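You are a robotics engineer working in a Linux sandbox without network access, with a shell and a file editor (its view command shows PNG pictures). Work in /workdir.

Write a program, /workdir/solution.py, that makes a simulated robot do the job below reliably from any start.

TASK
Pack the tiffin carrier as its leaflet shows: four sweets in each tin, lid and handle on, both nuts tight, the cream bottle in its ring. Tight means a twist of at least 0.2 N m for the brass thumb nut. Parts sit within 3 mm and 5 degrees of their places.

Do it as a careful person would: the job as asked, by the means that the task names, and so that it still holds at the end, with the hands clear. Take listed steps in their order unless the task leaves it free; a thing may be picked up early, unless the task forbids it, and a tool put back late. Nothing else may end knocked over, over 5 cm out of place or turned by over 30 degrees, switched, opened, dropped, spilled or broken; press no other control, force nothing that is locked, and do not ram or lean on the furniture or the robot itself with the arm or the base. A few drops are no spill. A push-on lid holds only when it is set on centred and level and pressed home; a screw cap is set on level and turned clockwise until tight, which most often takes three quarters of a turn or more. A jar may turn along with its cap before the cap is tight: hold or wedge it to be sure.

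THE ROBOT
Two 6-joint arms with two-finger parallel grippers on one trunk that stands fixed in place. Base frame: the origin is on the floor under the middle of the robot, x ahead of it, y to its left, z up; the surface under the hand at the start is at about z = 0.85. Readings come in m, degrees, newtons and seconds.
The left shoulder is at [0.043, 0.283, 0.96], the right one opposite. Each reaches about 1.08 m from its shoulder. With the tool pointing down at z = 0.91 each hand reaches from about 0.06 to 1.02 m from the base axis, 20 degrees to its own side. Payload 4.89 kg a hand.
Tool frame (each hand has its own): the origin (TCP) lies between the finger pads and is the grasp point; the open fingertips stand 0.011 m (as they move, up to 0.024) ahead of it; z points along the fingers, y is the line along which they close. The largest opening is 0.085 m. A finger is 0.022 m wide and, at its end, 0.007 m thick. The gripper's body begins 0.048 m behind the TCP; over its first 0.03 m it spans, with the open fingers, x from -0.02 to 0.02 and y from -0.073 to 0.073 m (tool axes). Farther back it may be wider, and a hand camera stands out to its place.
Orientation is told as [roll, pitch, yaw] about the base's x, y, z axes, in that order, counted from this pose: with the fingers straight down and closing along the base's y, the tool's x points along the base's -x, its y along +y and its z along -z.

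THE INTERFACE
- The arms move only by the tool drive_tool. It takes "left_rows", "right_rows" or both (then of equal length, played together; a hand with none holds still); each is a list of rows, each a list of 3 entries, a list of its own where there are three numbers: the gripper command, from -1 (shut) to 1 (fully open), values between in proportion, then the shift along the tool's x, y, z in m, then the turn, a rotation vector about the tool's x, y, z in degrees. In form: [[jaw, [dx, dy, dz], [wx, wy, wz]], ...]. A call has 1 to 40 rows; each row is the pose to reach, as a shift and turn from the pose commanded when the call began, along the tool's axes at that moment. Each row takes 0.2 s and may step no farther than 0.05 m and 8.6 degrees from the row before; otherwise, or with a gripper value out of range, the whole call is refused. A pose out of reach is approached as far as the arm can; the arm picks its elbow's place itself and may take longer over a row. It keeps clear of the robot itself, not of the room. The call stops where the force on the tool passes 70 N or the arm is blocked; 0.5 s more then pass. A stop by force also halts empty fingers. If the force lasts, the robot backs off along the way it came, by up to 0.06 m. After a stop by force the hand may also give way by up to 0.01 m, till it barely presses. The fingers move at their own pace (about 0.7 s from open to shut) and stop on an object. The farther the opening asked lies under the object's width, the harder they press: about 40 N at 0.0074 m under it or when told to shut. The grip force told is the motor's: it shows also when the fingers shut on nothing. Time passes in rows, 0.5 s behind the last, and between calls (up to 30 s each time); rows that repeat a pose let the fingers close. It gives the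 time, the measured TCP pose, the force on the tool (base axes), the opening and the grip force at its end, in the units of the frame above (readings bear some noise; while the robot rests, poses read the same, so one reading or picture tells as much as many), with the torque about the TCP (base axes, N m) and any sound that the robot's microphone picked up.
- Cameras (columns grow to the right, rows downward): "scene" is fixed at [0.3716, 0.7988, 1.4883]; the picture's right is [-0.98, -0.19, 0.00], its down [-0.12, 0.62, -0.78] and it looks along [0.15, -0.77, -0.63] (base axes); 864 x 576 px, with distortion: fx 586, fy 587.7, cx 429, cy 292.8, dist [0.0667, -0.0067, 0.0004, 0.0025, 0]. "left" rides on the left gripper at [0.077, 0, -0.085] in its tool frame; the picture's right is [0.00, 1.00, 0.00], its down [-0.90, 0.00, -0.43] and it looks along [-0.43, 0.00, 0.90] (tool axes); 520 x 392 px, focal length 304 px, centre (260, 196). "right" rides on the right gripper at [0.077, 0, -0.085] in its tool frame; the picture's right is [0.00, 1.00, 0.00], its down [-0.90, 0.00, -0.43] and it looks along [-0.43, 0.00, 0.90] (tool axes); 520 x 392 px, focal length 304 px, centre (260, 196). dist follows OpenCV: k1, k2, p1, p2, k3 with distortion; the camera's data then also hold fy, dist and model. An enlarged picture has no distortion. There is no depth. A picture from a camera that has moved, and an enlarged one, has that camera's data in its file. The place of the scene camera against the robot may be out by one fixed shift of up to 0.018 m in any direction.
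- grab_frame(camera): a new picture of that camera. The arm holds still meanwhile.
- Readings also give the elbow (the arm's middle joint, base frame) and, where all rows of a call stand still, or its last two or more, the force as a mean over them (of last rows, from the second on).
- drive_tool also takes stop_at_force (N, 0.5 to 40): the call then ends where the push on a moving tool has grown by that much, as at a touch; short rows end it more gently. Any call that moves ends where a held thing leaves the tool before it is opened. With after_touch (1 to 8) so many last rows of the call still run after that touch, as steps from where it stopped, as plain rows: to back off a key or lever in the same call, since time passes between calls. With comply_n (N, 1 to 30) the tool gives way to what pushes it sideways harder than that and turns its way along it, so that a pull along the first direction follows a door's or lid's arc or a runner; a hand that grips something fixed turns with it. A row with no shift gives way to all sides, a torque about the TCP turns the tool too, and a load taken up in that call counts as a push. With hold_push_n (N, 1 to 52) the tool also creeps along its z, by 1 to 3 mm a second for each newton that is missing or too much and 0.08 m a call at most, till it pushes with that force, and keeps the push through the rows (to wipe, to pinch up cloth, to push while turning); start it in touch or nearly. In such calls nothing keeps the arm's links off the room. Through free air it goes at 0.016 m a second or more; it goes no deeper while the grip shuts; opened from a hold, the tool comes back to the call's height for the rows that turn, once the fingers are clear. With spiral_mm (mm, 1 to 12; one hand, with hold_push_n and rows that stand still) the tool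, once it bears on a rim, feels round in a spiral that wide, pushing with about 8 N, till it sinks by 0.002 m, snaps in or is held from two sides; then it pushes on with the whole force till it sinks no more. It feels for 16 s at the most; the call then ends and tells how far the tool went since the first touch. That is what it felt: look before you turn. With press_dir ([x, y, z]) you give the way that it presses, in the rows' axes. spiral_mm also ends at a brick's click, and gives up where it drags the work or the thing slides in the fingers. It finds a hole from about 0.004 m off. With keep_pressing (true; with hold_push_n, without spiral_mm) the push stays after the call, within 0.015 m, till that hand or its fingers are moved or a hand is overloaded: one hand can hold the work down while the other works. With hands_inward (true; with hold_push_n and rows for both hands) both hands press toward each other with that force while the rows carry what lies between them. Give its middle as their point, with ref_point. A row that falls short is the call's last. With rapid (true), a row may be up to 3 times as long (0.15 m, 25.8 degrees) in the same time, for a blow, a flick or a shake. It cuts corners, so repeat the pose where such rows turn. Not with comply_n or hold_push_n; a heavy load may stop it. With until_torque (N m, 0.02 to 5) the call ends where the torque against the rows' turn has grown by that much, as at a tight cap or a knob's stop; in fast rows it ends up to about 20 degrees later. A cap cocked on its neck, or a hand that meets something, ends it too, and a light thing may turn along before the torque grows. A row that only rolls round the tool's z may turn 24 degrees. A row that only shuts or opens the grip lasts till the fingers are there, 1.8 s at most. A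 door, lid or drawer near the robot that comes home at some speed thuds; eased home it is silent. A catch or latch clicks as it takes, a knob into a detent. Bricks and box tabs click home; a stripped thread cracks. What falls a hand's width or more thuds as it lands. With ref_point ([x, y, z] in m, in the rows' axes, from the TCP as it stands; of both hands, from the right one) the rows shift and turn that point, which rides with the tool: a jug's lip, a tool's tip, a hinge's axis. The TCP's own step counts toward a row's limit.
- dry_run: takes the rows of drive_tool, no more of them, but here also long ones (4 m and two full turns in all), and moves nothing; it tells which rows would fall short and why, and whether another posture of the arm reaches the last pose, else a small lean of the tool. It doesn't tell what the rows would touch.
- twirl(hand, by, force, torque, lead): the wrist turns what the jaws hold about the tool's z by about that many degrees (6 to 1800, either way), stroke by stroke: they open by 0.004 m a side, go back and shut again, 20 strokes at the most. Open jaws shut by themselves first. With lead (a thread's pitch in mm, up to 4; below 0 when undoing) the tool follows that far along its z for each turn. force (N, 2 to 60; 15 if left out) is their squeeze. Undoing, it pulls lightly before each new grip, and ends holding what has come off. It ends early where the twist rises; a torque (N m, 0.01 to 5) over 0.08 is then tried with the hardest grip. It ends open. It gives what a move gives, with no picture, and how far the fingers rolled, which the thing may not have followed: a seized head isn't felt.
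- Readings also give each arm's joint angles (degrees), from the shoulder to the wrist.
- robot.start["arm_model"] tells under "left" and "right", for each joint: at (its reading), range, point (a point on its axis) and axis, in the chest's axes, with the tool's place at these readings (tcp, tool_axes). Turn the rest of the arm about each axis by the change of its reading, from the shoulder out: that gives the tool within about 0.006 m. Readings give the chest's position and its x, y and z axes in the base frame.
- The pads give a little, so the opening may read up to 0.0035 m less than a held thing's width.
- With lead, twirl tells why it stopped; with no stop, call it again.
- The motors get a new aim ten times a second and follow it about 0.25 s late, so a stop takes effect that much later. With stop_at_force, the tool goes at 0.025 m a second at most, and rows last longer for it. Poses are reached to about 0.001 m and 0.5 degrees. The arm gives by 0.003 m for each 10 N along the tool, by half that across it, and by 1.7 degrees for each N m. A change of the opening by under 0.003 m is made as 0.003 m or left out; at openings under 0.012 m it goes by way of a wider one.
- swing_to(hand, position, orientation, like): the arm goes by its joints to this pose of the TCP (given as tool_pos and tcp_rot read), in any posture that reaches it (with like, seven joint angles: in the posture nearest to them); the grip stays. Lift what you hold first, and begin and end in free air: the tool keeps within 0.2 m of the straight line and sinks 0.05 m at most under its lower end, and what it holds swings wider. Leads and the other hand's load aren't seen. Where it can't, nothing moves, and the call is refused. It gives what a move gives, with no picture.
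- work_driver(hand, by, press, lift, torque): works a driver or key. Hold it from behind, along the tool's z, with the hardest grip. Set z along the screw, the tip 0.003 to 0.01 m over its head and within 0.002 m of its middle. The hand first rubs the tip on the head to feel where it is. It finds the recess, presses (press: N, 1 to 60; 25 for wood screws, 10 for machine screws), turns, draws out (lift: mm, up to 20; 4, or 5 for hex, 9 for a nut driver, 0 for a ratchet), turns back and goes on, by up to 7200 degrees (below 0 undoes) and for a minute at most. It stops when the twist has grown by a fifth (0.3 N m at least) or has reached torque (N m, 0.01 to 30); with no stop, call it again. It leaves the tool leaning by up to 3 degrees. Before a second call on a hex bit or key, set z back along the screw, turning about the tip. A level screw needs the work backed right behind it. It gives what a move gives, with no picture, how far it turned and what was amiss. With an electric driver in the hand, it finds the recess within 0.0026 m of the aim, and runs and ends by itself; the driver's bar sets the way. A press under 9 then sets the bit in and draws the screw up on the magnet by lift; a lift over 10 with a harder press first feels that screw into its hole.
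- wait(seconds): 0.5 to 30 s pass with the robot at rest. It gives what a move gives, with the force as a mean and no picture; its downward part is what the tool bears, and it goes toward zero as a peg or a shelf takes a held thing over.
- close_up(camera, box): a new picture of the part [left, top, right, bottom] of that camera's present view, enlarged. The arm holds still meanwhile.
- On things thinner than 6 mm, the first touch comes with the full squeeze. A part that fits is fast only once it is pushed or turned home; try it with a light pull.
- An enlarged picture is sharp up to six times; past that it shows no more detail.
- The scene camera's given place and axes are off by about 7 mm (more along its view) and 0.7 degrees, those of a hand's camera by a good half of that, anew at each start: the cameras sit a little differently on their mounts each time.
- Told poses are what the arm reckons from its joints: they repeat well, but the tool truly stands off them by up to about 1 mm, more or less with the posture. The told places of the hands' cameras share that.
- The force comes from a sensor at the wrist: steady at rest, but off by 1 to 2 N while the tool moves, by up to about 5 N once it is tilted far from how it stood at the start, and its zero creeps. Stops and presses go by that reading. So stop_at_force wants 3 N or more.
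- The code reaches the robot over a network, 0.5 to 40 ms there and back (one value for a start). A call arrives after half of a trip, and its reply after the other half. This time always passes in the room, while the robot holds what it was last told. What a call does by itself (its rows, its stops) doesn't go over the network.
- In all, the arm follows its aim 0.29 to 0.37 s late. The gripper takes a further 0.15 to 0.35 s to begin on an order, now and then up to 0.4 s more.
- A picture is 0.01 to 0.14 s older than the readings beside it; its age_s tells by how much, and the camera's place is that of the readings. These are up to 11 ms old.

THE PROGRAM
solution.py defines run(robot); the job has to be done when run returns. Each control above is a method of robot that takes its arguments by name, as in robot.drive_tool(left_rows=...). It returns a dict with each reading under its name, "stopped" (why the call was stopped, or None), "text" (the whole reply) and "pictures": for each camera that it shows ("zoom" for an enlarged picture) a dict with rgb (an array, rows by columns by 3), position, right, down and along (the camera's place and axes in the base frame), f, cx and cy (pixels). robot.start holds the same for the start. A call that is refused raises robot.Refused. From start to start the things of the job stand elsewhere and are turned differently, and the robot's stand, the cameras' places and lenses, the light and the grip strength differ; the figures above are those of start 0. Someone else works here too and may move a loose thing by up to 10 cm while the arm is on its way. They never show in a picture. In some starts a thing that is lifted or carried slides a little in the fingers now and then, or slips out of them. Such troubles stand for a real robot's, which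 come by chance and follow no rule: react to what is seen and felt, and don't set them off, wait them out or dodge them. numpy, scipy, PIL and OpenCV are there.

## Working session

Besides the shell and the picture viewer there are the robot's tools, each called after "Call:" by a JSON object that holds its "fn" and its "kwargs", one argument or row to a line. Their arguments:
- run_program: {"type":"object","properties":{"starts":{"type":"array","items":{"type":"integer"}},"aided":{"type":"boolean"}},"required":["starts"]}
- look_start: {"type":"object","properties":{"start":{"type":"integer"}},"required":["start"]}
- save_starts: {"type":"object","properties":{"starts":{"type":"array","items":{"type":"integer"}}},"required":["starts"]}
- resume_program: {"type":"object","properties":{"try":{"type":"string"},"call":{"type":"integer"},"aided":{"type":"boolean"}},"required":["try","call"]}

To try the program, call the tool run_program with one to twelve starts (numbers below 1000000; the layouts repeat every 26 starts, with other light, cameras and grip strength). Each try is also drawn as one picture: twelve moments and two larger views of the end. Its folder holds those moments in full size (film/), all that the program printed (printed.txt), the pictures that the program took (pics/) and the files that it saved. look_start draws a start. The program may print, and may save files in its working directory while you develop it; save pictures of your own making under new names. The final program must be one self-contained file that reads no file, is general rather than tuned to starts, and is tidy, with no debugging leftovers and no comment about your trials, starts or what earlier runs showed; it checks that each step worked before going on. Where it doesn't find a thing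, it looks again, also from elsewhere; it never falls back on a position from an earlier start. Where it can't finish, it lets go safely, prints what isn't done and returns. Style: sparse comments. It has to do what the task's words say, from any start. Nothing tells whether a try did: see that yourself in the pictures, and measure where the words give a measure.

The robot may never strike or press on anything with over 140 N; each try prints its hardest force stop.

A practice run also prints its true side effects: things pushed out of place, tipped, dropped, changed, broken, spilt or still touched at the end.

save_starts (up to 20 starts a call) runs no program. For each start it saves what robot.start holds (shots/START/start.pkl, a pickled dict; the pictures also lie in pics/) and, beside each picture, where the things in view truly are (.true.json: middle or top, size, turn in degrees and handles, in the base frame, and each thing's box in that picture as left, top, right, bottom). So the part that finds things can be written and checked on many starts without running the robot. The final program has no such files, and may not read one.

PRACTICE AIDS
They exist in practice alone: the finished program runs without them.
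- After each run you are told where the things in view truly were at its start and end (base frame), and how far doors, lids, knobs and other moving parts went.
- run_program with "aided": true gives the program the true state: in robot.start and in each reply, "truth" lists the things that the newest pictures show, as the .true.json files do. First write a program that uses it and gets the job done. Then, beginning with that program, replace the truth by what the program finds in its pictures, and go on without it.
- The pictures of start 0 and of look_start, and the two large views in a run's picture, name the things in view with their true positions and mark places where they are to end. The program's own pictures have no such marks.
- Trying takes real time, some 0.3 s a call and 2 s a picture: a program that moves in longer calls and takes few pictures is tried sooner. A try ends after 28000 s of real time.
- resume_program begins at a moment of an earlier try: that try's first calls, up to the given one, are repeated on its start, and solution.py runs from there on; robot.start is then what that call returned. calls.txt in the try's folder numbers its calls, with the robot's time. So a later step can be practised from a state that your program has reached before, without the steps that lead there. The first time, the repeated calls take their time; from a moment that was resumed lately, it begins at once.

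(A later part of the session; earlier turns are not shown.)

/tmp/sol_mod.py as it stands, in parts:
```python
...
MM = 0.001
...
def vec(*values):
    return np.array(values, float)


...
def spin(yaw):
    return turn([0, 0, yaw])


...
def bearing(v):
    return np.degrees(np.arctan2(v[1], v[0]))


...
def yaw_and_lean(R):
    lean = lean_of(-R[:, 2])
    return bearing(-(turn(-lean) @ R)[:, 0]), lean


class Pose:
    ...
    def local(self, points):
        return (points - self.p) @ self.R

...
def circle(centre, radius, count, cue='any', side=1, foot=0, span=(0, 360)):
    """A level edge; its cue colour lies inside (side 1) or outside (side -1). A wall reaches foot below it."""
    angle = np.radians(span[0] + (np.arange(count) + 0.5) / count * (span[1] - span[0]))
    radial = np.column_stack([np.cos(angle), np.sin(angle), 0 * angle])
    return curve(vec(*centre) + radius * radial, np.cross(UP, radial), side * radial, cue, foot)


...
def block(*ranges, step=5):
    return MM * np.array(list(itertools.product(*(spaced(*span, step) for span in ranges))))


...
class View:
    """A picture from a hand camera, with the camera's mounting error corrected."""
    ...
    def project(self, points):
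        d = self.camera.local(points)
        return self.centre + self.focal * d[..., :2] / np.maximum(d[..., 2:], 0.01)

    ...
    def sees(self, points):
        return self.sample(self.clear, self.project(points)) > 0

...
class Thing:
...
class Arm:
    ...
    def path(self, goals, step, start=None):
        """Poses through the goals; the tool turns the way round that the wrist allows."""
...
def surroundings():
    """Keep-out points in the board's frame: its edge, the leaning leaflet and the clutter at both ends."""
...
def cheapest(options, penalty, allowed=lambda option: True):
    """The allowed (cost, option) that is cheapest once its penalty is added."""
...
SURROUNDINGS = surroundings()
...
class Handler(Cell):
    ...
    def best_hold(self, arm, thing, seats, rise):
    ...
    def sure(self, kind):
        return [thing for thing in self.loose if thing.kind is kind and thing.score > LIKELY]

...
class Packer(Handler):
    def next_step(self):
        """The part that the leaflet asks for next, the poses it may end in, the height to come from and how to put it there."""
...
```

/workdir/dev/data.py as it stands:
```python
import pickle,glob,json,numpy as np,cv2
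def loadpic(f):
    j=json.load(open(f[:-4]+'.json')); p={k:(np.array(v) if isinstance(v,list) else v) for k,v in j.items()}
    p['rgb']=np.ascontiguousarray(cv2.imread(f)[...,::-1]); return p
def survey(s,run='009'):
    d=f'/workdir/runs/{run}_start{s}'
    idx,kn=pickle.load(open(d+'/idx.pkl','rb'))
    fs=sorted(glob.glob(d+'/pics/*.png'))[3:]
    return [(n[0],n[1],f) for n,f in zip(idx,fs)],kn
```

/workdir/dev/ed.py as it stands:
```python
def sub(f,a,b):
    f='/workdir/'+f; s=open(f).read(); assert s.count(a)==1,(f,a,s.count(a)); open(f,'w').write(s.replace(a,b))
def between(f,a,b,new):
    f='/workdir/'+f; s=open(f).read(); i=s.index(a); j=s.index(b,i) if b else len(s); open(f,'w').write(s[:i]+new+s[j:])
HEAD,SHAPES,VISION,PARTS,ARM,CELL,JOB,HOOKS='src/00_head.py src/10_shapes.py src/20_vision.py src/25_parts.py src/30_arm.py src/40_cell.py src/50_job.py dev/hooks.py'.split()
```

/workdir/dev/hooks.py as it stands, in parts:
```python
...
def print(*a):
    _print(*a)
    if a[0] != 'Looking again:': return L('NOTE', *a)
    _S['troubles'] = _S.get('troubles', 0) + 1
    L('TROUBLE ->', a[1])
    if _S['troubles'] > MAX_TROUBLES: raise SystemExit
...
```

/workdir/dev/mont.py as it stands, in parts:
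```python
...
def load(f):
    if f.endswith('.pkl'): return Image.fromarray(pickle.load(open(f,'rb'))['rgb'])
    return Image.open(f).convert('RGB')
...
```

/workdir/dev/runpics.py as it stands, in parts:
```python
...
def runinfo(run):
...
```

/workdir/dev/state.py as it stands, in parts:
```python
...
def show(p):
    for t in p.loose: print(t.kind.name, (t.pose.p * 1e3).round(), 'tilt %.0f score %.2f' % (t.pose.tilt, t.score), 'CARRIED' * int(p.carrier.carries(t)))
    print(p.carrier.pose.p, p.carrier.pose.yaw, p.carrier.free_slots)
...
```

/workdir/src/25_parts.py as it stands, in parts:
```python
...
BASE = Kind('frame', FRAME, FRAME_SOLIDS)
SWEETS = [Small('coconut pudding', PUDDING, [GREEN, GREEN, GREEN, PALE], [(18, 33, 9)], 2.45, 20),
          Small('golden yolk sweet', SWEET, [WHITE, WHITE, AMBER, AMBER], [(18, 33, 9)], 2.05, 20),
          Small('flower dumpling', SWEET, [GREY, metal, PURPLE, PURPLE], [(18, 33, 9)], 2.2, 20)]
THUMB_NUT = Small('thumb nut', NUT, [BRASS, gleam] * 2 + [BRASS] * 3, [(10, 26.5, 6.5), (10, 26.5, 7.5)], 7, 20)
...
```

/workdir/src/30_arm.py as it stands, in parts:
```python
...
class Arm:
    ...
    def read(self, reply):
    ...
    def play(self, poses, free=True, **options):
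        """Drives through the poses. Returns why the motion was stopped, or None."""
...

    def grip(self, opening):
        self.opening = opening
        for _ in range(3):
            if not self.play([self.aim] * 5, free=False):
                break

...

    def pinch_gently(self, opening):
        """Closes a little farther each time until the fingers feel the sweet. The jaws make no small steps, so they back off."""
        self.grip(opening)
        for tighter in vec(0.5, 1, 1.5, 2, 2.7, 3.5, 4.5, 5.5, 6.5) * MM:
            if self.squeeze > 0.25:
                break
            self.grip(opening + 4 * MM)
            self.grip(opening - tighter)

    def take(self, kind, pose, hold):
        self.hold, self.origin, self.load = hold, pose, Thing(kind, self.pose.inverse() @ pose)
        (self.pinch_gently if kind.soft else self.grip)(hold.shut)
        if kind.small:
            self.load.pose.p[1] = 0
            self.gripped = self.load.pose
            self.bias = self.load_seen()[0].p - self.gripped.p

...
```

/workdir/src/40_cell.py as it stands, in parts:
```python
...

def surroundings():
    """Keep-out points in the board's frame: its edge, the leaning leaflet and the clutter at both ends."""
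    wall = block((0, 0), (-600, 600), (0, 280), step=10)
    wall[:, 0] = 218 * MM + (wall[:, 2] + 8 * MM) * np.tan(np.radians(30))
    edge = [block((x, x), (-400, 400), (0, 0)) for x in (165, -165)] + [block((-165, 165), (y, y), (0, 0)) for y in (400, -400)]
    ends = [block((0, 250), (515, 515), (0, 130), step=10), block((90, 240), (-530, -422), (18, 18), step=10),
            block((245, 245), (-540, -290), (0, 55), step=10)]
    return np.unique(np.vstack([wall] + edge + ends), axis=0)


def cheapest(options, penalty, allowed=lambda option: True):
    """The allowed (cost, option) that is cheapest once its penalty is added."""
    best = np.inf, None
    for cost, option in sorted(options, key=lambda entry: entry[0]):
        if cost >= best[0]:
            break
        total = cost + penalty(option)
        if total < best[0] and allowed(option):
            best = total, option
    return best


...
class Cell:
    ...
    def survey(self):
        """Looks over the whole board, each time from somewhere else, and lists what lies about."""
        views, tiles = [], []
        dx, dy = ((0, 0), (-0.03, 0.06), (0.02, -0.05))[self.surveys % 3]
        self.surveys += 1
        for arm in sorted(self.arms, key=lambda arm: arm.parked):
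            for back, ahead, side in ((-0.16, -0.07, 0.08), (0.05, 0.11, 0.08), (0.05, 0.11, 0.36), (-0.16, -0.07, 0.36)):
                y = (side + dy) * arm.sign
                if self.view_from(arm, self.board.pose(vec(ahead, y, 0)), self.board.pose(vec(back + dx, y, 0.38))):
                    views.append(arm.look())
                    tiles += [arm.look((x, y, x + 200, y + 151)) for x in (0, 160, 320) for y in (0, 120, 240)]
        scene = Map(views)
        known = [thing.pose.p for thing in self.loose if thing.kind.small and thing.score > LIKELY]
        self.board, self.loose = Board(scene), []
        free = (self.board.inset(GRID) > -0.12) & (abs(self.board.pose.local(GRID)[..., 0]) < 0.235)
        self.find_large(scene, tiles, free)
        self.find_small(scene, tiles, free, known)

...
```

```bash
cd /workdir; python3 - <<'EOF'
import glob,collections,numpy as np
T=collections.defaultdict(list)
for f in sorted(glob.glob('/workdir/runs/041*/log.txt')):
    for l in open(f):
        if 'NOTE trial' in l:
            w=l.split()[4:]; a=' '.join(w[3:]).partition('|')[0].split()
            for t,s in zip((0,.3,.6,1,1.5),a):
                T['gol' if w[0]=='gol' else 'soft',round(float(w[2])-t,1)].append(('!' in s,*map(float,s.lstrip('!').split('/'))))
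for k in sorted(T):
    a=np.array(T[k]); ok=a[a[:,0]==0]
    print(k,len(a),'bounce',int(a[:,0].sum()),'w',np.percentile(ok[:,1],[10,50,90]).round(1),'sq',np.percentile(ok[:,2],[10,30,50,70,90]).round(1),'>.25: %.2f  >.45: %.2f'%((ok[:,2]>.25).mean(),(ok[:,2]>.45).mean()))
EOF
python3 - <<'EOF'
import sys; sys.path.insert(0,'/workdir/dev'); sys.argv=['x','027']
import grips, numpy as np, collections
R=[r for r in grips.rows if r['kind'] in ('coconut pudding','flower dumpling')]
print(len(R))
for lo,hi in ((0,.15),(.15,.25),(.25,.35),(.35,.45),(.45,.65),(.65,1),(1,9)):
    Q=[r for r in R if lo<=r['grip'][2]<hi]
    dz=[r['reg'][-1][0]-r['reg'][0][0] for r in Q if len(r['reg'])>1 and not r['slip']]
    print(lo,hi,len(Q),'slips',[(r['run'][:3]+r['run'][9:],r['slip']) for r in Q if r['slip']],'slide',np.percentile(dz,[10,50,90,100]).round(1) if dz else '')
EOF
```

```text
('gol', 31.0) 5 bounce 0 w [31.9 31.9 32. ] sq [1.7 1.9 2.1 2.3 2.4] >.25: 1.00  >.45: 1.00
('gol', 31.3) 14 bounce 0 w [31.9 32.2 32.5] sq [0.  0.6 1.2 1.4 1.7] >.25: 0.79  >.45: 0.71
('gol', 31.6) 36 bounce 1 w [31.9 32.5 32.7] sq [0.2 0.5 0.9 1.5 2.1] >.25: 0.74  >.45: 0.71
('gol', 31.9) 16 bounce 0 w [31.9 32.5 32.7] sq [0.  0.4 0.6 1.  1.5] >.25: 0.81  >.45: 0.69
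('soft', 30.4) 1 bounce 0 w [30.8 30.8 30.8] sq [0.3 0.3 0.3 0.3 0.3] >.25: 1.00  >.45: 0.00
('soft', 30.6) 2 bounce 0 w [30.8 30.8 30.9] sq [0.4 0.4 0.6 0.6 0.8] >.25: 1.00  >.45: 0.50
('soft', 30.9) 8 bounce 1 w [30.7 31.5 31.5] sq [0.2 0.4 0.6 0.8 1.3] >.25: 0.86  >.45: 0.57
('soft', 31.0) 6 bounce 0 w [31.2 31.4 31.6] sq [0.  0.3 0.6 0.6 0.6] >.25: 0.67  >.45: 0.67
('soft', 31.3) 45 bounce 0 w [31.2 31.5 31.9] sq [0.2 0.2 0.5 0.6 0.8] >.25: 0.69  >.45: 0.51
('soft', 31.6) 99 bounce 3 w [31.6 31.9 32.3] sq [0.  0.2 0.3 0.5 0.8] >.25: 0.53  >.45: 0.31
('soft', 31.9) 69 bounce 0 w [31.9 31.9 32.3] sq [0.  0.1 0.2 0.4 0.7] >.25: 0.48  >.45: 0.25
409
0 0.15 63 slips [('029104', 1), ('029105', 2), ('035163', 1), ('035163', 1), ('035170', 1), ('036179', 2), ('036179', 1), ('036179', 1), ('036179', 1), ('036179', 1), ('036179', 1), ('036179', 1), ('036179', 1), ('036186', 2), ('036188', 1), ('036188', 1), ('036188', 1), ('036188', 1), ('036188', 1), ('036188', 1), ('036188', 1), ('036188', 1), ('036194', 1), ('036200', 1)] slide [-0.   0.   0.1  0.1]
0.15 0.25 25 slips [('029113', 2), ('029113', 1)] slide [-0.1  0.   0.1  0.2]
0.25 0.35 26 slips [('029114', 2), ('037179', 2)] slide [0.  0.  0.2 0.3]
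0.35 0.45 22 slips [('029107', 2)] slide [0.  0.  0.1 0.1]
0.45 0.65 48 slips [] slide [-0.1  0.   0.1  0.3]
0.65 1 77 slips [] slide [0.  0.  0.1 0.3]
1 9 148 slips [] slide [-0.1  0.   0.1  0.2]
```

```bash
cd /workdir/dev; python3 - <<'EOF'
from ed import *
between(ARM, "    def pinch_gently(self, opening):", "    def take(self", '''    def felt(self):
        """The grip force, as a mean over a few readings."""
        forces = [self.squeeze]
        while len(forces) < 4 and np.mean(forces) > 0.25:
            self.read(self.robot.wait(seconds=0.5))
            forces.append(self.squeeze)
        return np.mean(forces)

    def pinch_gently(self, opening):
        """Closes a little farther each time until the sweet is held. The jaws make no small steps, so they back off."""
        for tighter in np.arange(16) ** 2 * 0.027 * MM:
            self.grip(opening - tighter + 3.5 * MM, rows=1)
            self.grip(opening - tighter)
            if self.felt() > 0.45:
                break

''')
sub(ARM, '''    def grip(self, opening):
        self.opening = opening
        for _ in range(3):
            if not self.play([self.aim] * 5, free=False):''', '''    def grip(self, opening, rows=5):
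        self.opening = opening
        for _ in range(3):
            if not self.play([self.aim] * rows, free=False):''')
sub(PARTS, "[(18, 33, 9)], 2.45, 20)", "[(18, 33, 9)], 1.4, 20)")
sub(PARTS, "[(18, 33, 9)], 2.05, 20)", "[(18, 33, 9)], 1.4, 20)")
sub(PARTS, "[(18, 33, 9)], 2.2, 20)", "[(18, 33, 9)], 1.4, 20)")
EOF
cd ..; sed -n '/def felt/,/def load_seen/p' src/30_arm.py; grep -n "grip\b\|'grip'" dev/hooks.py | cut -c1-200; python3 - <<'EOF'
import json,glob,collections
N=collections.defaultdict(list)
for f in sorted(glob.glob('/workdir/shots/*/pics/*.true.json')):
    T=json.load(open(f))['things']
    for t in T:
        if not any(w in t['name'] for w in ('tiffin','pudding','sweet','dumpling','nut','bottle')): N[t['name']].append((f.split('/')[3],t['centre'],t['size'],t['yaw']))
for k,v in N.items(): print(k,len(v),v[:3])
EOF
```

```text
    def felt(self):
        """The grip force, as a mean over a few readings."""
        forces = [self.squeeze]
        while len(forces) < 4 and np.mean(forces) > 0.25:
            self.read(self.robot.wait(seconds=0.5))
            forces.append(self.squeeze)
        return np.mean(forces)

    def pinch_gently(self, opening):
        """Closes a little farther each time until the sweet is held. The jaws make no small steps, so they back off."""
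        for tighter in np.arange(16) ** 2 * 0.027 * MM:
            self.grip(opening - tighter + 3.5 * MM, rows=1)
            self.grip(opening - tighter)
            if self.felt() > 0.45:
                break

    def take(self, kind, pose, hold):
        self.hold, self.origin, self.load = hold, pose, Thing(kind, self.pose.inverse() @ pose)
        (self.pinch_gently if kind.soft else self.grip)(hold.shut)
        if kind.small:
            self.load.pose.p[1] = 0
            self.gripped = self.load.pose
            self.bias = self.load_seen()[0].p - self.gripped.p

    def load_seen(self):
95:_trace(Arm, 'grip', lambda s, r, o: '%s asked %.1f width %.1f squeeze %.1f' % (s.side, o * 1e3, s.width * 1e3, s.squeeze))
```

```bash
cd /workdir; sed -n '/^class Board/,$p' src/20_vision.py; cat dev/t50.py; cat dev/state.py; cat dev/runpics.py
```

```text
class Board:
    """The wooden board; its middle and axes are those of pose."""

    def __init__(self, scene):
        wood = (scene.colour(WOOD, BOARD) > 0.4).astype(np.float32)
        size = np.round(2 * BOARD_HALF / CELL).astype(int)
        cover = cv2.boxFilter(wood, -1, (size[0], size[1]), borderType=cv2.BORDER_CONSTANT)
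        if cover.max() < 0.35:
            raise Trouble('the board was not seen')
        start = Pose(GRID[np.unravel_index(cover.argmax(), cover.shape)] + BOARD * UP)
        self.pose, _ = fit(BOARD_EDGE, start, scene.views, (15, 15, 0.01, 0.01, 0.01, 3), (25, 12, 5))

    def inset(self, points):
        """How far inside the board's edge the points lie."""
        return (BOARD_HALF - abs(self.pose.local(points)[..., :2])).min(-1)

    def outward(self, point):
        """The way out over the nearest edge."""
        local = self.pose.local(point)[:2]
        k = np.argmin(BOARD_HALF - abs(local))
        return self.pose.R[:, k] * np.sign(local[k])

    def stances(self, spot):
        """Ways in which a small part may rest near this spot: its axis, the ground's height and how likely that is."""
        inset, out = self.inset(spot), self.outward(spot)
        for ground, possible in ((BOARD, inset > -15 * MM), (TABLE, inset < 15 * MM)):
            for axis, odds in STANCES if possible else ():
                leans_on_edge = ground == TABLE and inset > -32 * MM and unit(axis * LEVEL) @ out > 0.8
                yield axis, ground, max(odds, 0.95 * leans_on_edge)
from state import *
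p=load('036_start186',1082); show(p)
t=[t for t in p.loose if t.kind is SWEETS[2]][0]
print('board local',p.board.pose.local(t.pose.p)*1e3, p.board.pose.p, p.board.pose.yaw, 'axis', t.pose.axis)
obs=p.obstacles(t.middle,without=t)
for arm in p.arms:
    hs=list(t.kind.holds(t.pose)); ok=[h for h in hs if arm.reaches(h.pose.backed(.05))]
    print(arm.side,len(hs),'reach',len(ok),'free',sum(p.tightness(arm,h.pose,h.open,obs)<np.inf for h in hs),'both',sum(p.tightness(arm,h.pose,h.open,obs)<np.inf for h in ok))
    if arm.side=='right':
        r=[]
        for h in ok:
            low=h.pose(corners(gripper_boxes(h.open)))
            fl=(low[:,2]-np.where(p.board.inset(low)>-2*MM,BOARD,TABLE)).min()
            r.append((arm.clearance(h.pose,h.open,obs)*1e3,fl*1e3,tilt_of(-h.pose.axis)))
        r=np.array(r); print(r[np.argsort(-np.minimum(r[:,0],r[:,1]))[:8]].round(1))
import time
kind,seats,rise,_=p.next_step()
for dy in (0,0.05,0.15):
  for yaw in (0,30,60,90,120,150):
    t2=Thing(t.kind,Pose(t.pose.p+vec(0,dy,0),spin(yaw)@t.pose.R)); p.loose=[x for x in p.loose if x.kind is not t.kind]+[t2]
    t0=time.time(); c,h=p.best_hold(p.arms[1],t2,seats,rise)
    print(dy,'axis %.0f'%bearing(t2.pose.axis),'%.0f'%c,h and (np.round(bearing(h.pose.R[:,1])),np.round(yaw_and_lean(h.pose.R)[1]),h.open),'%.1fs'%(time.time()-t0))
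"""load(run, call): the Packer as it was at that step"""
from lib import *
import base64, zlib
KINDS = {k.name: k for k in SMALL + TINS + [COVER, YOKE, BASE]}
class Fake:
    Refused = KeyError
    def dry_run(s, **k): return {'text': ''}
def load(run, call):
    def rich(o):
        t = o[0]
        if t == 'K': return KINDS[o[1]]
        if t == 'R': return Fake()
        if t == 'C': return collections.Counter()
        if t == 'O':
            x = object.__new__(getattr(S, o[1])); x.__dict__.update(rich(o[2])); return x
        if t == 'D': return {k: rich(v) for k, v in o[1]}
        if t == 'L': return [rich(v) for v in o[1]]
        if t == 'A': return np.array(o[1])
        return o[1]
    p = rich(pickle.loads(zlib.decompress(base64.b64decode(open(f'/workdir/runs/{run}/state_{call:04d}.txt').read()))))
    p.arms[0].other, p.arms[1].other = p.arms[::-1]
    return p
def show(p):
    for t in p.loose: print(t.kind.name, (t.pose.p * 1e3).round(), 'tilt %.0f score %.2f' % (t.pose.tilt, t.score), 'CARRIED' * int(p.carrier.carries(t)))
    print(p.carrier.pose.p, p.carrier.pose.yaw, p.carrier.free_slots)
if __name__ == '__main__': show(load(sys.argv[1], int(sys.argv[2])))
from lib import *
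import re
def runinfo(run):
    d = f'/workdir/runs/{run}'
    calls = [int(l.split()[0]) for l in open(d + '/calls.txt') if 'grab_frame' in l or 'close_up' in l]
    fs = sorted(glob.glob(d + '/pics/*.png'), key=lambda f: int(os.path.basename(f).split('_')[0]))[3:]
    fix = []
    for l in open(d + '/log.txt', errors='replace'):
        m = re.search(r'calibrate True \[(.*?)\] \[(.*?)\]', l)
        if m: fix.append(np.r_[np.array(m[1].split(), float) * MM, np.radians(np.array(m[2].split(), float))])
    return dict(zip(calls, fs)), fix
def views_before(run, call, side, n=3, opening=.085):
    pics, fix = runinfo(run)
    cs = [c for c in pics if c <= call][-n:]
    return [View(loadpic(pics[c]), fix[side == 'r'], opening) for c in cs]
```

View /workdir/start0/pics/000_scene.png

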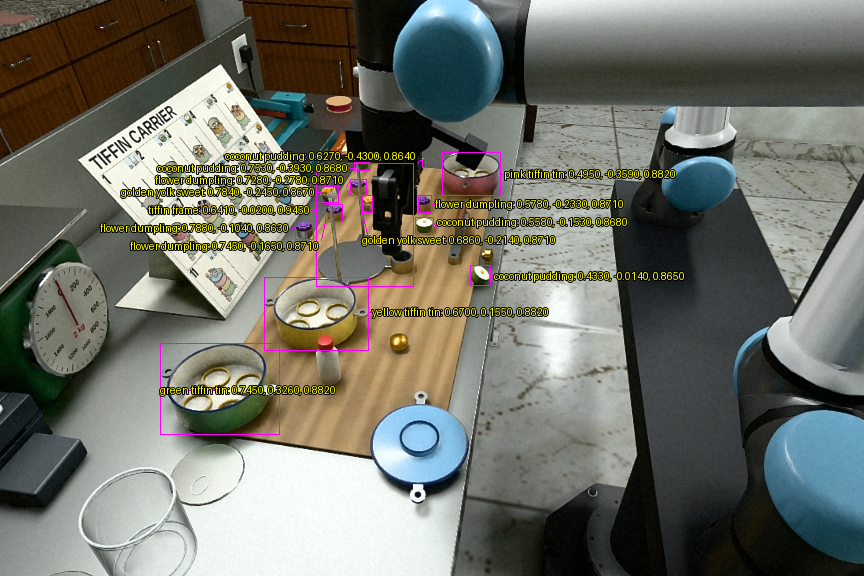

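```bash
cd /workdir/dev; export OMP_NUM_THREADS=1 OPENBLAS_NUM_THREADS=1; cat lib.py | head -30; cat > t60.py <<'EOF'
from state import *
from runpics import *
import sys
ims=[]
for run in sys.argv[1:]:
    st=sorted(glob.glob(f'/workdir/runs/{run}/state_*.txt'))[0]; call=int(st[-8:-4]); p=load(run,call)
    pics,fix=runinfo(run)
    calls={int(l.split()[0]):l for l in open(f'/workdir/runs/{run}/calls.txt')}
    full=[c for c in pics if 'grab_frame' in calls[c] and c<=call+5][2:10]
    row=[]
    for c in full:
        v=View(loadpic(pics[c]),fix['right' in calls[c]],.085)
        eye=p.board.pose.local(v.camera.p)
        if eye[0]>-0.05 and abs(eye[1])>0.25:
            im=cv2.resize(v.rgb,None,fx=1.5,fy=1.5,interpolation=cv2.INTER_CUBIC)
            pts=p.board.pose(SURROUNDINGS); q=v.project(pts[v.sees(pts)])*1.5
            for x,y in q[::1]: cv2.circle(im,(int(x),int(y)),1,(255,0,255),-1)
            row.append(im); print(run,c,eye.round(2))
    ims.append(np.hstack(row[:2]))
cv2.imwrite('/workdir/pics/m1.png',np.vstack(ims)[...,::-1])
EOF
python3 t60.py 037_start206 037_start186
```

```text
import glob, os, sys, json, pickle, time
_src = ''.join(open(f).read() for f in sorted(glob.glob('/workdir/src/*.py')))
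open('/tmp/sol_mod.py', 'w').write(_src)
sys.path.insert(0, '/tmp')
from sol_mod import *
import sol_mod as S
from data import loadpic, survey
np.set_printoptions(precision=2, suppress=True, linewidth=200)
def overlay(view, items, scale=1, mask=True):
    im = cv2.resize(view.rgb, None, fx=scale, fy=scale, interpolation=cv2.INTER_CUBIC if scale > 1 else cv2.INTER_AREA)
    if mask:
        c = cv2.resize(view.clear, im.shape[1::-1], interpolation=cv2.INTER_NEAREST)
        im[cv2.morphologyEx(c, cv2.MORPH_GRADIENT, np.ones((2, 2))) > 0] = (0, 255, 255)
    for shape, pose in items:
        P, T, N, cue, shown = shape.edges(pose.local(view.camera.p))
        for u in view.project(pose(P[shown])):
            if abs(u).max() < 3000: cv2.circle(im, tuple(np.round(((u + .5) * scale - .5) * 16).astype(int)), 16, (255, 0, 0), -1, cv2.LINE_AA, 4)
    return im
def label(im, text):
    cv2.putText(im, text, (2, 12), 0, 0.42, (255, 255, 255), 3); cv2.putText(im, text, (2, 12), 0, 0.42, (200, 0, 0), 1); return im
def sheet(ims, cols, out='/workdir/pics/m1.png'):
    ims = list(ims)
    while len(ims) % cols: ims.append(0 * ims[0])
    cv2.imwrite(out, np.vstack([np.hstack(ims[i:i + cols]) for i in range(0, len(ims), cols)])[..., ::-1])
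STARTS = [26, 27, 28, 29, 30, 35, 36, 37, 42, 45, 46]
def dataset(s, tags=('sv', 'tile')):
    d = glob.glob(f'/workdir/runs/01[23]_start{s}')[0]
    log, known, fix = pickle.load(open(d + '/idx.pkl', 'rb'))
    fs = sorted(glob.glob(d + '/pics/*.png'))[3:]
    out = {t: [] for t in tags}
037_start206 61 [ 0.04 -0.37  0.38]
037_start206 107 [0.05 0.35 0.38]
037_start186 63 [ 0.05 -0.36  0.39]
037_start186 109 [0.05 0.36 0.39]
```

View /workdir/pics/m1.png

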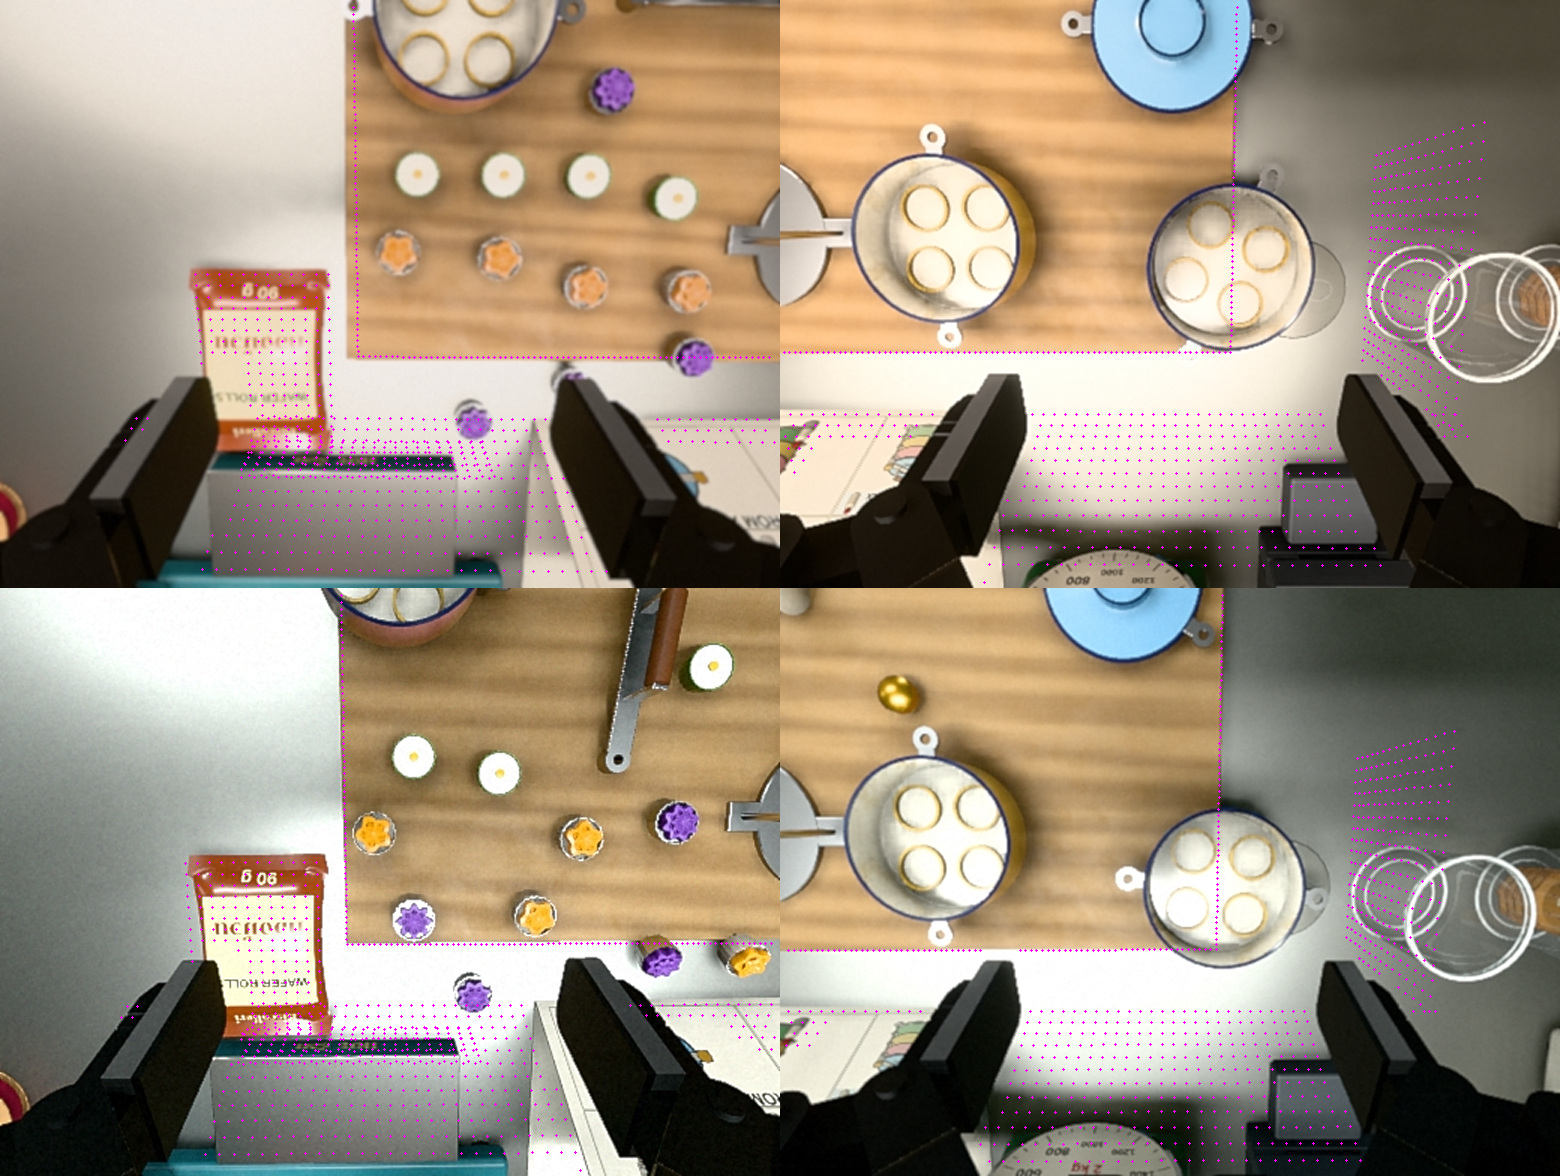

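```bash
cd /workdir/dev; export OMP_NUM_THREADS=1 OPENBLAS_NUM_THREADS=1; sed -n '/^class View/,/^def /p' ../src/20_vision.py | head -80; cat > t61.py <<'EOF'
from state import *
from runpics import *
def getview(run,c):
    pics,fix=runinfo(run); calls={int(l.split()[0]):l for l in open(f'/workdir/runs/{run}/calls.txt')}
    return View(loadpic(pics[c]),fix['right' in calls[c]],.085), loadpic(pics[c])
def board(run):
    st=sorted(glob.glob(f'/workdir/runs/{run}/state_*.txt'))[0]; return load(run,int(st[-8:-4])).board
def ray(v,pic,b,u,w):
    d=v.camera.R@vec((u-pic['cx'])/pic['f'],(w-pic['cy'])/pic['f'],1)
    return b.pose.local(v.camera.p)*1e3, d@b.pose.R
def at(r,axis,val):
    e,d=r; return (e+d*(val-e[axis])/d[axis]).round()
if __name__=='__main__':
    for run,c,off in (('037_start206',61,(0,0)),('037_start186',63,(0,588))):
        v,pic=getview(run,c); b=board(run)
        P={'037_start206':dict(leaf=(533,420),b1=(213,455),b2=(452,456),t1=(208,470),t2=(458,471),rear=(460,568),bar=(503,562),w1=(192,270),w2=(328,270),leafup=(592,545),stand=(525,585)),
           '037_start186':dict(leaf=(535,1002),b1=(218,1040),b2=(455,1040),t1=(214,1054),t2=(459,1054),rear=(459,1152),bar=(505,1145),w1=(188,857),w2=(326,857),leafup=(588,1160),stand=(528,1170))}[run]
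        R={k:ray(v,pic,b,(x-off[0])/1.5,(y-off[1])/1.5) for k,(x,y) in P.items()}
        for k in ('leaf','b1','b2','w1','w2','stand'): print(k,at(R[k],2,-8))
        x=at(R['b2'],2,-8)[0]; print('top',at(R['t1'],0,x),at(R['t2'],0,x)); h=at(R['t2'],0,x)[2]
        print('rear',at(R['rear'],2,h),'bar',at(R['bar'],2,h+10),'leafup',at(R['leafup'],1,at(R['leaf'],2,-8)[1]))
    v,pic=getview('037_start206',107); b=board('037_start206')
    for k,(x,y),z in (('black',(1283,464),20),('black',(1283,464),-8),('black2',(1260,527),40),('scale',(1110,548),100),('scale',(1110,548),60),('shadow',(1000,520),-8),('cup',(1368,292),-8),('leafl',(1003,588),80)):
        print(k,at(ray(v,pic,b,(x-780)/1.5,y/1.5),2,z))
EOF
python3 t61.py; cd ..; ls runs/037_start188/ov_* | sed -n '1,400p' | awk -F'ov_' '{print $2}' | tr '\n' ' ' | cut -c1-1500
```

```text
class View:
    """A picture from a hand camera, with the camera's mounting error corrected."""

    def __init__(self, picture, fix, opening):
        u, _, vt = np.linalg.svd(np.column_stack([picture['right'], picture['down'], picture['along']]))
        self.told = Pose(picture['position'], u @ vt)
        self.rgb, self.focal = np.ascontiguousarray(picture['rgb']), picture['f']
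        self.centre = vec(picture['cx'], picture['cy']) - 0.5
        self.correct(fix)
        self.cache = {}
        self.clear = np.zeros(self.rgb.shape[:2], np.uint8)
        self.clear[3:-3, 3:-3] = 1
        tool = self.told @ MOUNT.inverse()
        for box in gripper_boxes(opening)[:10]:
            self.hide(tool(corners(box)))

    def hide(self, points):
        outline = cv2.convexHull(np.clip(self.project(points), -9000, 9000).astype(np.int32))
        cv2.fillConvexPoly(self.clear, outline, 0)
        cv2.polylines(self.clear, [outline], True, 0, max(int(2 * MM * self.scale(points.mean(0))), 1))

    def without(self, solids):
        view = copy.copy(self)
        view.clear = self.clear.copy()
        for solid in solids:
            view.hide(solid)
        return view

    def correct(self, fix):
        self.camera = self.told @ correction(fix)

    def project(self, points):
        d = self.camera.local(points)
        return self.centre + self.focal * d[..., :2] / np.maximum(d[..., 2:], 0.01)

    def scale(self, point):
        """Pixels to the metre at this point."""
        return self.focal / max(self.camera.local(point)[2], 0.01)

    def sample(self, image, pixels, border=cv2.BORDER_CONSTANT):
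        flat = pixels.reshape(-1, 2).astype(np.float32)
        padded = np.zeros((-(-len(flat) // 1024) * 1024 or 1024, 2), np.float32)
        padded[:len(flat)] = flat
        values = cv2.remap(image, padded.reshape(-1, 1024, 2), None, cv2.INTER_LINEAR, borderMode=border)
        return values.reshape(len(padded), -1)[:len(flat)].reshape(pixels.shape[:-1] + image.shape[2:])

    def sees(self, points):
        return self.sample(self.clear, self.project(points)) > 0

    def patch(self, point, radius):
        """The part of the picture around a point, at two pixels to the millimetre."""
        zoom, size = 2 / MM / self.scale(point), int(4 * radius / MM)
        shift = size / 2 - zoom * self.project(point)
        warp = np.c_[zoom * np.eye(2), shift]
        part = copy.copy(self)
        smooth = cv2.GaussianBlur(self.rgb, (0, 0), 0.4 / zoom) if zoom < 0.8 else self.rgb
        part.rgb = cv2.warpAffine(smooth, warp, (size, size), flags=cv2.INTER_CUBIC, borderMode=cv2.BORDER_REPLICATE)
        part.clear = cv2.warpAffine(self.clear, warp, (size, size), flags=cv2.INTER_NEAREST)
        part.focal, part.centre, part.cache = self.focal * zoom, self.centre * zoom + shift, {}
        return part

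    def cue(self, name):
        if name not in self.cache:
            rgb = self.rgb.astype(np.float32)
            r, g, b = np.moveaxis(rgb, 2, 0)
            level = rgb.mean(2) + 20
            if name == 'any':
                image = np.dstack([0.7 * np.log(level), (r - g) / level, ((r + g) / 2 - b) / level])
            else:
                image = {'blue': (b - r) / level - 0.5 * np.log(level), 'gold': ((r + g) / 2 - b) / level,
                         'steel': (b - r) / level, 'dark': -np.log(level)}[name][..., None]
            self.cache[name] = image
        return self.cache[name]

    def colours(self):
        """Hue (degrees), saturation and brightness."""
        if 'hsv' not in self.cache:
            self.cache['hsv'] = cv2.cvtColor(cv2.GaussianBlur(self.rgb, (0, 0), 1).astype(np.float32) / 255, cv2.COLOR_RGB2HSV)
        return self.cache['hsv']

leaf [ 226. -242.   -8.]
b1 [ 262. -538.   -8.]
b2 [ 262. -315.   -8.]
w1 [  89. -545.   -8.]
w2 [  89. -426.   -8.]
stand [ 397. -242.   -8.]
top [ 262. -532.   17.] [ 262. -313.   17.]
rear [ 357. -309.   17.] bar [ 343. -273.   27.] leafup [ 252. -242.  121.]
leaf [ 222. -228.   -8.]
b1 [ 259. -523.   -8.]
b2 [ 259. -302.   -8.]
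w1 [  87. -540.   -8.]
w2 [  87. -419.   -8.]
stand [ 396. -227.   -8.]
top [ 259. -518.   16.] [ 259. -302.   18.]
rear [ 355. -300.   18.] bar [ 340. -261.   28.] leafup [ 283. -228.  113.]
black [258. 443.  20.]
black [274. 451.  -8.]
black2 [303. 421.  40.]
scale [275. 305. 100.]
scale [307. 299.  60.]
shadow [332. 183.  -8.]
cup [113. 518.  -8.]
leafl [326. 219.  80.]
0020_0001_calibrate.jpg 0020_0002_calibrate.jpg 0037_0003_calibrate.jpg 0037_0004_calibrate.jpg 0136_0005_check_layer.jpg 0231_0006_check_layer.jpg 0330_0007_check_layer.jpg 0430_0008_measure.jpg 0430_0009_measure.jpg 0436_0010_inspect.jpg 0438_0011_close_in.jpg 0443_0012_load_seen.jpg 0443_0013_load_seen.jpg 0443_0014_load_seen.jpg 0445_0015_load_seen.jpg 0445_0016_load_seen.jpg 0445_0017_load_seen.jpg 0446_0018_measure.jpg 0446_0019_measure.jpg 0459_0020_check_layer.jpg 0459_0021_measure.jpg 0459_0022_measure.jpg 0466_0023_inspect.jpg 0468_0024_close_in.jpg 0474_0025_load_seen.jpg 0476_0026_load_seen.jpg 0478_0027_load_seen.jpg 0479_0028_measure.jpg 0479_0029_measure.jpg 0481_0030_load_seen.jpg 0482_0031_measure.jpg 0482_0032_measure.jpg 0491_0033_measure.jpg 0491_0034_measure.jpg 0491_0035_check_sweets.jpg 0497_0036_inspect.jpg 0499_0037_close_in.jpg 0502_0038_load_seen.jpg 0504_0039_load_seen.jpg 0506_0040_load_seen.jpg 0507_0041_measure.jpg 0507_0042_measure.jpg 0509_0043_load_seen.jpg 0510_0044_measure.jpg 0510_0045_measure.jpg 0519_0046_measure.jpg 0519_0047_measure.jpg 0519_0048_check_sweets.jpg 0519_0049_check_sweets.jpg 0525_0050_inspect.jpg 0527_0051_close_in.jpg 0530_0052_load_seen.jpg 0532_0053_load_seen.jpg 0534_0054_load_seen.jpg 0535_0055_measure.jpg 0535_0056_measure.jpg 0537_0057_load_seen.jpg 0538_0058_measure.jpg 0538_0059_measure.jpg 0547_0060_measure.jpg 0547_0061_measure.jpg 0547_0062_check_sweets.jpg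 0547_0063_check_sweets.jpg 0547_0064_check_sweets.jp
```

```bash
cd /workdir/dev; export OMP_NUM_THREADS=1 OPENBLAS_NUM_THREADS=1; python3 - <<'EOF'
from ed import *
between(CELL, "def surroundings():", "def cheapest(", '''def surroundings():
    """Keep-out points in the board's frame: its edge, the leaning leaflet, the appliances beside that and the clutter at both ends."""
    wall = block((0, 0), (-600, 600), (0, 280), step=10)
    beside = np.select([wall[:, 1] < -245 * MM, wall[:, 1] > 235 * MM], [335 * MM, 255 * MM])
    wall[:, 0] = np.maximum(218 * MM + (wall[:, 2] + 8 * MM) * np.tan(np.radians(30)), beside)
    edge = [block((x, x), (-400, 400), (0, 0)) for x in (165, -165)] + [block((-165, 165), (y, y), (0, 0)) for y in (400, -400)]
    ends = [block((0, 250), (515, 515), (0, 130), step=10), block((90, 240), (-530, -422), (18, 18), step=10),
            block((255, 335), (-535, -298), (18, 18), step=10)]
    return np.unique(np.vstack([wall] + edge + ends), axis=0)


''')
sub(CELL, "[..., 0]) < 0.235)", "[..., 0]) < 0.245)")
EOF
cat > t62.py <<'EOF'
from state import *
for run,call in (('037_start188',997),('037_start206',1004)):
    st=[int(f[-8:-4]) for f in sorted(glob.glob(f'/workdir/runs/{run}/state_*.txt'))]
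    p=load(run,min(st,key=lambda c:abs(c-call))); show(p)
    kind,seats,rise,_=p.next_step()
    for t in p.sure(kind):
        print('board local',p.board.pose.local(t.pose.p)*1e3,'axis', t.pose.axis)
        for arm in p.arms[1:]:
            t0=time.time(); c,h=p.best_hold(arm,t,seats,rise)
            print(arm.side,'%.0f'%c,h and (np.round(bearing(h.pose.R[:,1])),np.round(yaw_and_lean(h.pose.R)[1]),h.open),'%.1fs'%(time.time()-t0))
        if t.pose.tilt>50:
          for yaw in range(0,360,30):
            t2=Thing(t.kind,Pose(t.pose.p,spin(yaw)@t.pose.R)); p.loose=[x for x in p.loose if x.kind is not t.kind]+[t2]
            c,h=p.best_hold(p.arms[1],t2,seats,rise); print('  axis %.0f'%bearing(t2.pose.axis),'%.0f'%c,h and (np.round(bearing(h.pose.R[:,1])),np.round(yaw_and_lean(h.pose.R)[1]),h.open))
EOF
python3 t62.py
```

```text
pink tin [ 505. -341.  859.] tilt 0 score 1.00 
lid [489. 351. 858.] tilt 0 score 1.00 
handle [ 483. -136.  859.] tilt 0 score 1.00 
flower dumpling [ 742. -304.  871.] tilt 0 score 0.58 
cream bottle [456. 147. 895.] tilt 0 score 0.55 
flower dumpling [632. 120. 870.] tilt 0 score 0.54 
flower dumpling [ 780. -127.  867.] tilt 25 score 0.53 
thumb nut [479.  90. 867.] tilt 0 score 0.53 
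thumb nut [544. 117. 868.] tilt 0 score 0.52 
flower dumpling [ 742. -238.  871.] tilt 0 score 0.49 
golden yolk sweet [ 836. -376.  863.] tilt 0 score 0.41 
golden yolk sweet [ 453. -405.  871.] tilt 0 score 0.24 
golden yolk sweet [ 742. -526.  866.] tilt 87 score 0.19 
golden yolk sweet [ 412. -376.  866.] tilt 83 score 0.18 
golden yolk sweet [ 840. -418.  866.] tilt 85 score 0.17 
golden yolk sweet [ 708. -522.  866.] tilt 83 score 0.17 
golden yolk sweet [ 834. -450.  866.] tilt 93 score 0.17 
golden yolk sweet [ 412. -410.  866.] tilt 83 score 0.17 
flower dumpling [ 543. -415.  874.] tilt 77 score 0.16 
golden yolk sweet [ 811. -463.  866.] tilt 81 score 0.16 
golden yolk sweet [ 837. -348.  866.] tilt 89 score 0.15 
flower dumpling [569. 365. 874.] tilt 78 score 0.15 
golden yolk sweet [ 736. -418.  874.] tilt 83 score 0.15 
golden yolk sweet [ 709. -495.  866.] tilt 23 score 0.13 
golden yolk sweet [ 454. -192.  871.] tilt 0 score 0.13 
[ 0.66 -0.03  0.86] 89.87106944376399 [(-24.5, 24.5)]
board local [ 233.97 -349.92    4.96] axis [-0.  0.  1.]
right 6 (np.float64(90.0), array([0., 0., 0.]), 0.044) 0.3s
lid [460. 280. 859.] tilt 0 score 1.00 
handle [ 435. -180.  858.] tilt 1 score 1.00 
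cream bottle [414. 114. 896.] tilt 0 score 0.72 
flower dumpling [ 790. -413.  866.] tilt 85 score 0.62 
thumb nut [408.   8. 868.] tilt 0 score 0.54 
thumb nut [408.  64. 868.] tilt 0 score 0.36 
golden yolk sweet [404. 226. 863.] tilt 0 score 0.22 
golden yolk sweet [ 752. -574.  866.] tilt 86 score 0.17 
golden yolk sweet [ 404. -111.  863.] tilt 0 score 0.16 
golden yolk sweet [ 405. -242.  863.] tilt 0 score 0.16 
golden yolk sweet [ 697. -574.  866.] tilt 87 score 0.15 
golden yolk sweet [ 691. -500.  867.] tilt 89 score 0.14 
golden yolk sweet [ 752. -499.  866.] tilt 89 score 0.14 
[ 0.61 -0.07  0.86] 90.06640433835035 [(-24.5, 24.5)]
board local [ 235.71 -343.67    7.69] axis [-0.68 -0.73  0.08]
right 178 (np.float64(-60.0), array([ 23., -39.,   0.]), 0.044) 2.9s
  axis -133 178 (np.float64(-60.0), array([ 23., -39.,   0.]), 0.044)
  axis -103 209 (np.float64(100.0), array([  7., -39.,   0.]), 0.044)
  axis -73 214 (np.float64(80.0), array([0., 0., 0.]), 0.044)
  axis -43 198 (np.float64(80.0), array([0., 0., 0.]), 0.044)
  axis -13 55 (np.float64(77.0), array([ 0., -0.,  0.]), 0.04)
  axis 17 65 (np.float64(107.0), array([-4.,  9.,  0.]), 0.04)
  axis 47 202 (np.float64(100.0), array([0., 0., 0.]), 0.044)
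  axis 77 217 (np.float64(100.0), array([0., 0., 0.]), 0.044)
  axis 107 205 (np.float64(80.0), array([ -7., -39.,   0.]), 0.044)
  axis 137 169 (np.float64(60.0), array([-22., -39.,   0.]), 0.044)
  axis 167 21 (np.float64(77.0), array([-10., -44.,   0.]), 0.044)
  axis -163 24 (np.float64(107.0), array([ 13., -43.,   0.]), 0.044)
```

```bash
cd /workdir; sed -n 1,60p runs/037_start188/log.txt | cut -c1-200 | grep -v "^\[[0-9]* [0-9]*\] *\(view_from\|go\|travel\)" | head -50
```

```text
[20 26]  fit calibrate (669.3 150.5 858.4 t0.1 y0.0) moved [-0.7  0.5  0.4] 0.1 share 1.00
[20 26]  fit calibrate (669.3 150.5 858.4 t0.1 y-0.2) moved [-0.  0.  0.] 0.2 share 0.95
[20 26] calibrate True [-2.  -1.3 -0.6] [-0.11  0.07  0.26] cpu 0.4
[37 45]  fit calibrate (505.0 -341.0 858.8 t0.1 y90.0) moved [-3.   7.   0.8] 0.1 share 1.00
[37 45]  fit calibrate (505.0 -340.9 858.9 t0.1 y89.9) moved [-0.  0.  0.] 0.1 share 0.94
[37 45] calibrate True [ 2.2 -1.2  3.1] [0.19 0.54 0.17] cpu 0.4
[128 68]  fit find (669.7 150.4 857.8 t0.3 y-0.2) moved [-0.1  0.1  0.1] 0.0 share 0.74
[128 68]  fit find (505.2 -341.0 858.7 t0.1 y89.9) moved [-0. -0. -0.] 0.0 share 0.94
[128 68]  fit find (734.9 325.4 857.9 t0.1 y172.4) moved [ 0.1  0.  -0. ] 0.1 share 0.91
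[128 68]  fit find (488.7 350.9 858.1 t0.2 y111.3) moved [-0.1 -0.  -0.1] 0.0 share 0.78
[128 68]  fit find (663.2 -26.0 858.8 t0.5 y89.8) moved [-0.2 -0.4  0.2] 0.3 share 0.53
[128 68]  fit find (483.1 -135.5 857.1 t0.7 y89.8) moved [-0.1 -0.   0. ] 0.1 share 0.59
[128 68]  identify find_small cream bottle (456.1 147.5 895.3 t0.1 y-0.0) score 0.64 
[128 68]  identify find_small coconut pudding (543.6 -218.8 867.4 t0.2 y-0.0) score 0.47 
[128 68]  identify find_small coconut pudding (619.3 -296.4 867.8 t0.1 y-0.0) score 0.51 
[128 68]  identify find_small coconut pudding (642.1 -372.4 867.8 t0.2 y0.0) score 0.54 
[128 68]  identify find_small flower dumpling (742.2 -237.7 870.6 t0.0 y0.0) score 0.50 
[128 68]  identify find_small flower dumpling (742.0 -303.6 870.4 t0.0 y0.0) score 0.57 
[128 68]  identify find_small golden yolk sweet (818.5 -301.3 863.0 t0.0 y0.0) score 0.42 
[128 68]  identify find_small flower dumpling (745.2 -406.0 871.2 t0.1 y-0.0) score 0.54 
[128 68]  identify find_small thumb nut (478.8 90.3 867.5 t0.1 y-0.0) score 0.60 
[128 68]  identify find_small thumb nut (544.0 116.4 867.5 t0.1 y-0.0) score 0.56 
[128 68]  identify find_small golden yolk sweet (620.1 -230.6 870.7 t0.1 y-0.0) score 0.43 
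[128 68]  identify find_small coconut pudding (428.3 -155.3 863.9 t23.9 y1.0) score 0.60 
[128 68]  identify find_small flower dumpling (779.6 -127.5 866.9 t24.7 y-1.3) score 0.66 
[128 68]  identify find_small golden yolk sweet (678.1 -237.8 870.7 t0.1 y-0.0) score 0.42 
[128 68]  identify find_small golden yolk sweet (662.3 -173.0 870.6 t0.1 y-0.0) score 0.42 
[128 68]  identify find_small golden yolk sweet (810.6 -461.8 866.3 t80.5 y1.3) score 0.17 
[128 68]  identify find_small golden yolk sweet (832.3 -449.6 866.1 t88.3 y0.5) score 0.17 
[128 68]  identify find_small golden yolk sweet (473.8 -408.3 871.0 t0.0 y0.0) score 0.16 
[128 68]  identify find_small cream bottle (456.2 147.7 895.6 t0.0 y-0.0) score 0.62 
[128 68]  identify find_small golden yolk sweet (802.0 -527.6 865.9 t83.4 y0.5) score 0.19 
[128 68]  identify find_small golden yolk sweet (453.9 -407.5 871.0 t0.0 y0.0) score 0.19 
[128 68] survey coc 60/24 54 51 47 | gol 43 42 42 42 | flo 66/25 57 54 50 | thu 60 56 | cre 64 | yel 100 100 | pin 100 | lid 100 | han 100 cpu 42.3
[136 104]  fit check_layer (663.1 -25.5 863.2 t0.9 y89.8) moved [-0.   0.4 -0.8] 0.9 share 0.08
[136 104] === STEP green tin
[136 104] trouble in seek the next part was not found where it can be taken
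[136 104] TROUBLE -> the next part was not found where it can be taken
[225 126]  fit find (505.2 -341.0 858.7 t0.1 y89.9) moved [-0.   0.   0.1] 0.1 share 0.93
[225 126]  fit find (669.6 150.4 857.8 t0.3 y-0.1) moved [0.1 0.1 0. ] 0.1 share 0.83
[225 126]  fit find (734.8 325.5 857.9 t0.2 y172.4) moved [0.  0.1 0.1] 0.1 share 0.86
[225 126]  fit find (488.7 351.0 858.4 t0.3 y111.3) moved [-0.1 -0.1 -0.1] 0.1 share 0.82
[225 126]  fit find (663.8 -24.9 856.8 t0.7 y90.2) moved [ 0.   0.1 -0.1] 0.1 share 0.63
[225 126]  fit find (483.0 -135.3 857.4 t0.6 y89.6) moved [-0.   0.1  0. ] 0.1 share 0.75
[225 126]  identify find_small cream bottle (455.8 147.6 895.2 t0.2 y-0.0) score 0.57 
[225 126]  identify find_small coconut pudding (543.4 -219.1 867.8 t0.2 y0.0) score 0.58 
[225 126]  identify find_small coconut pudding (619.4 -296.4 867.9 t0.1 y0.0) score 0.56 
[225 126]  identify find_small coconut pudding (642.0 -372.4 867.8 t0.1 y0.0) score 0.52 
[225 126]  identify find_small flower dumpling (742.1 -237.6 870.6 t0.0 y0.0) score 0.54 
[225 126]  identify find_small flower dumpling (742.0 -303.5 870.6 t0.1 y-0.0) score 0.54 
```

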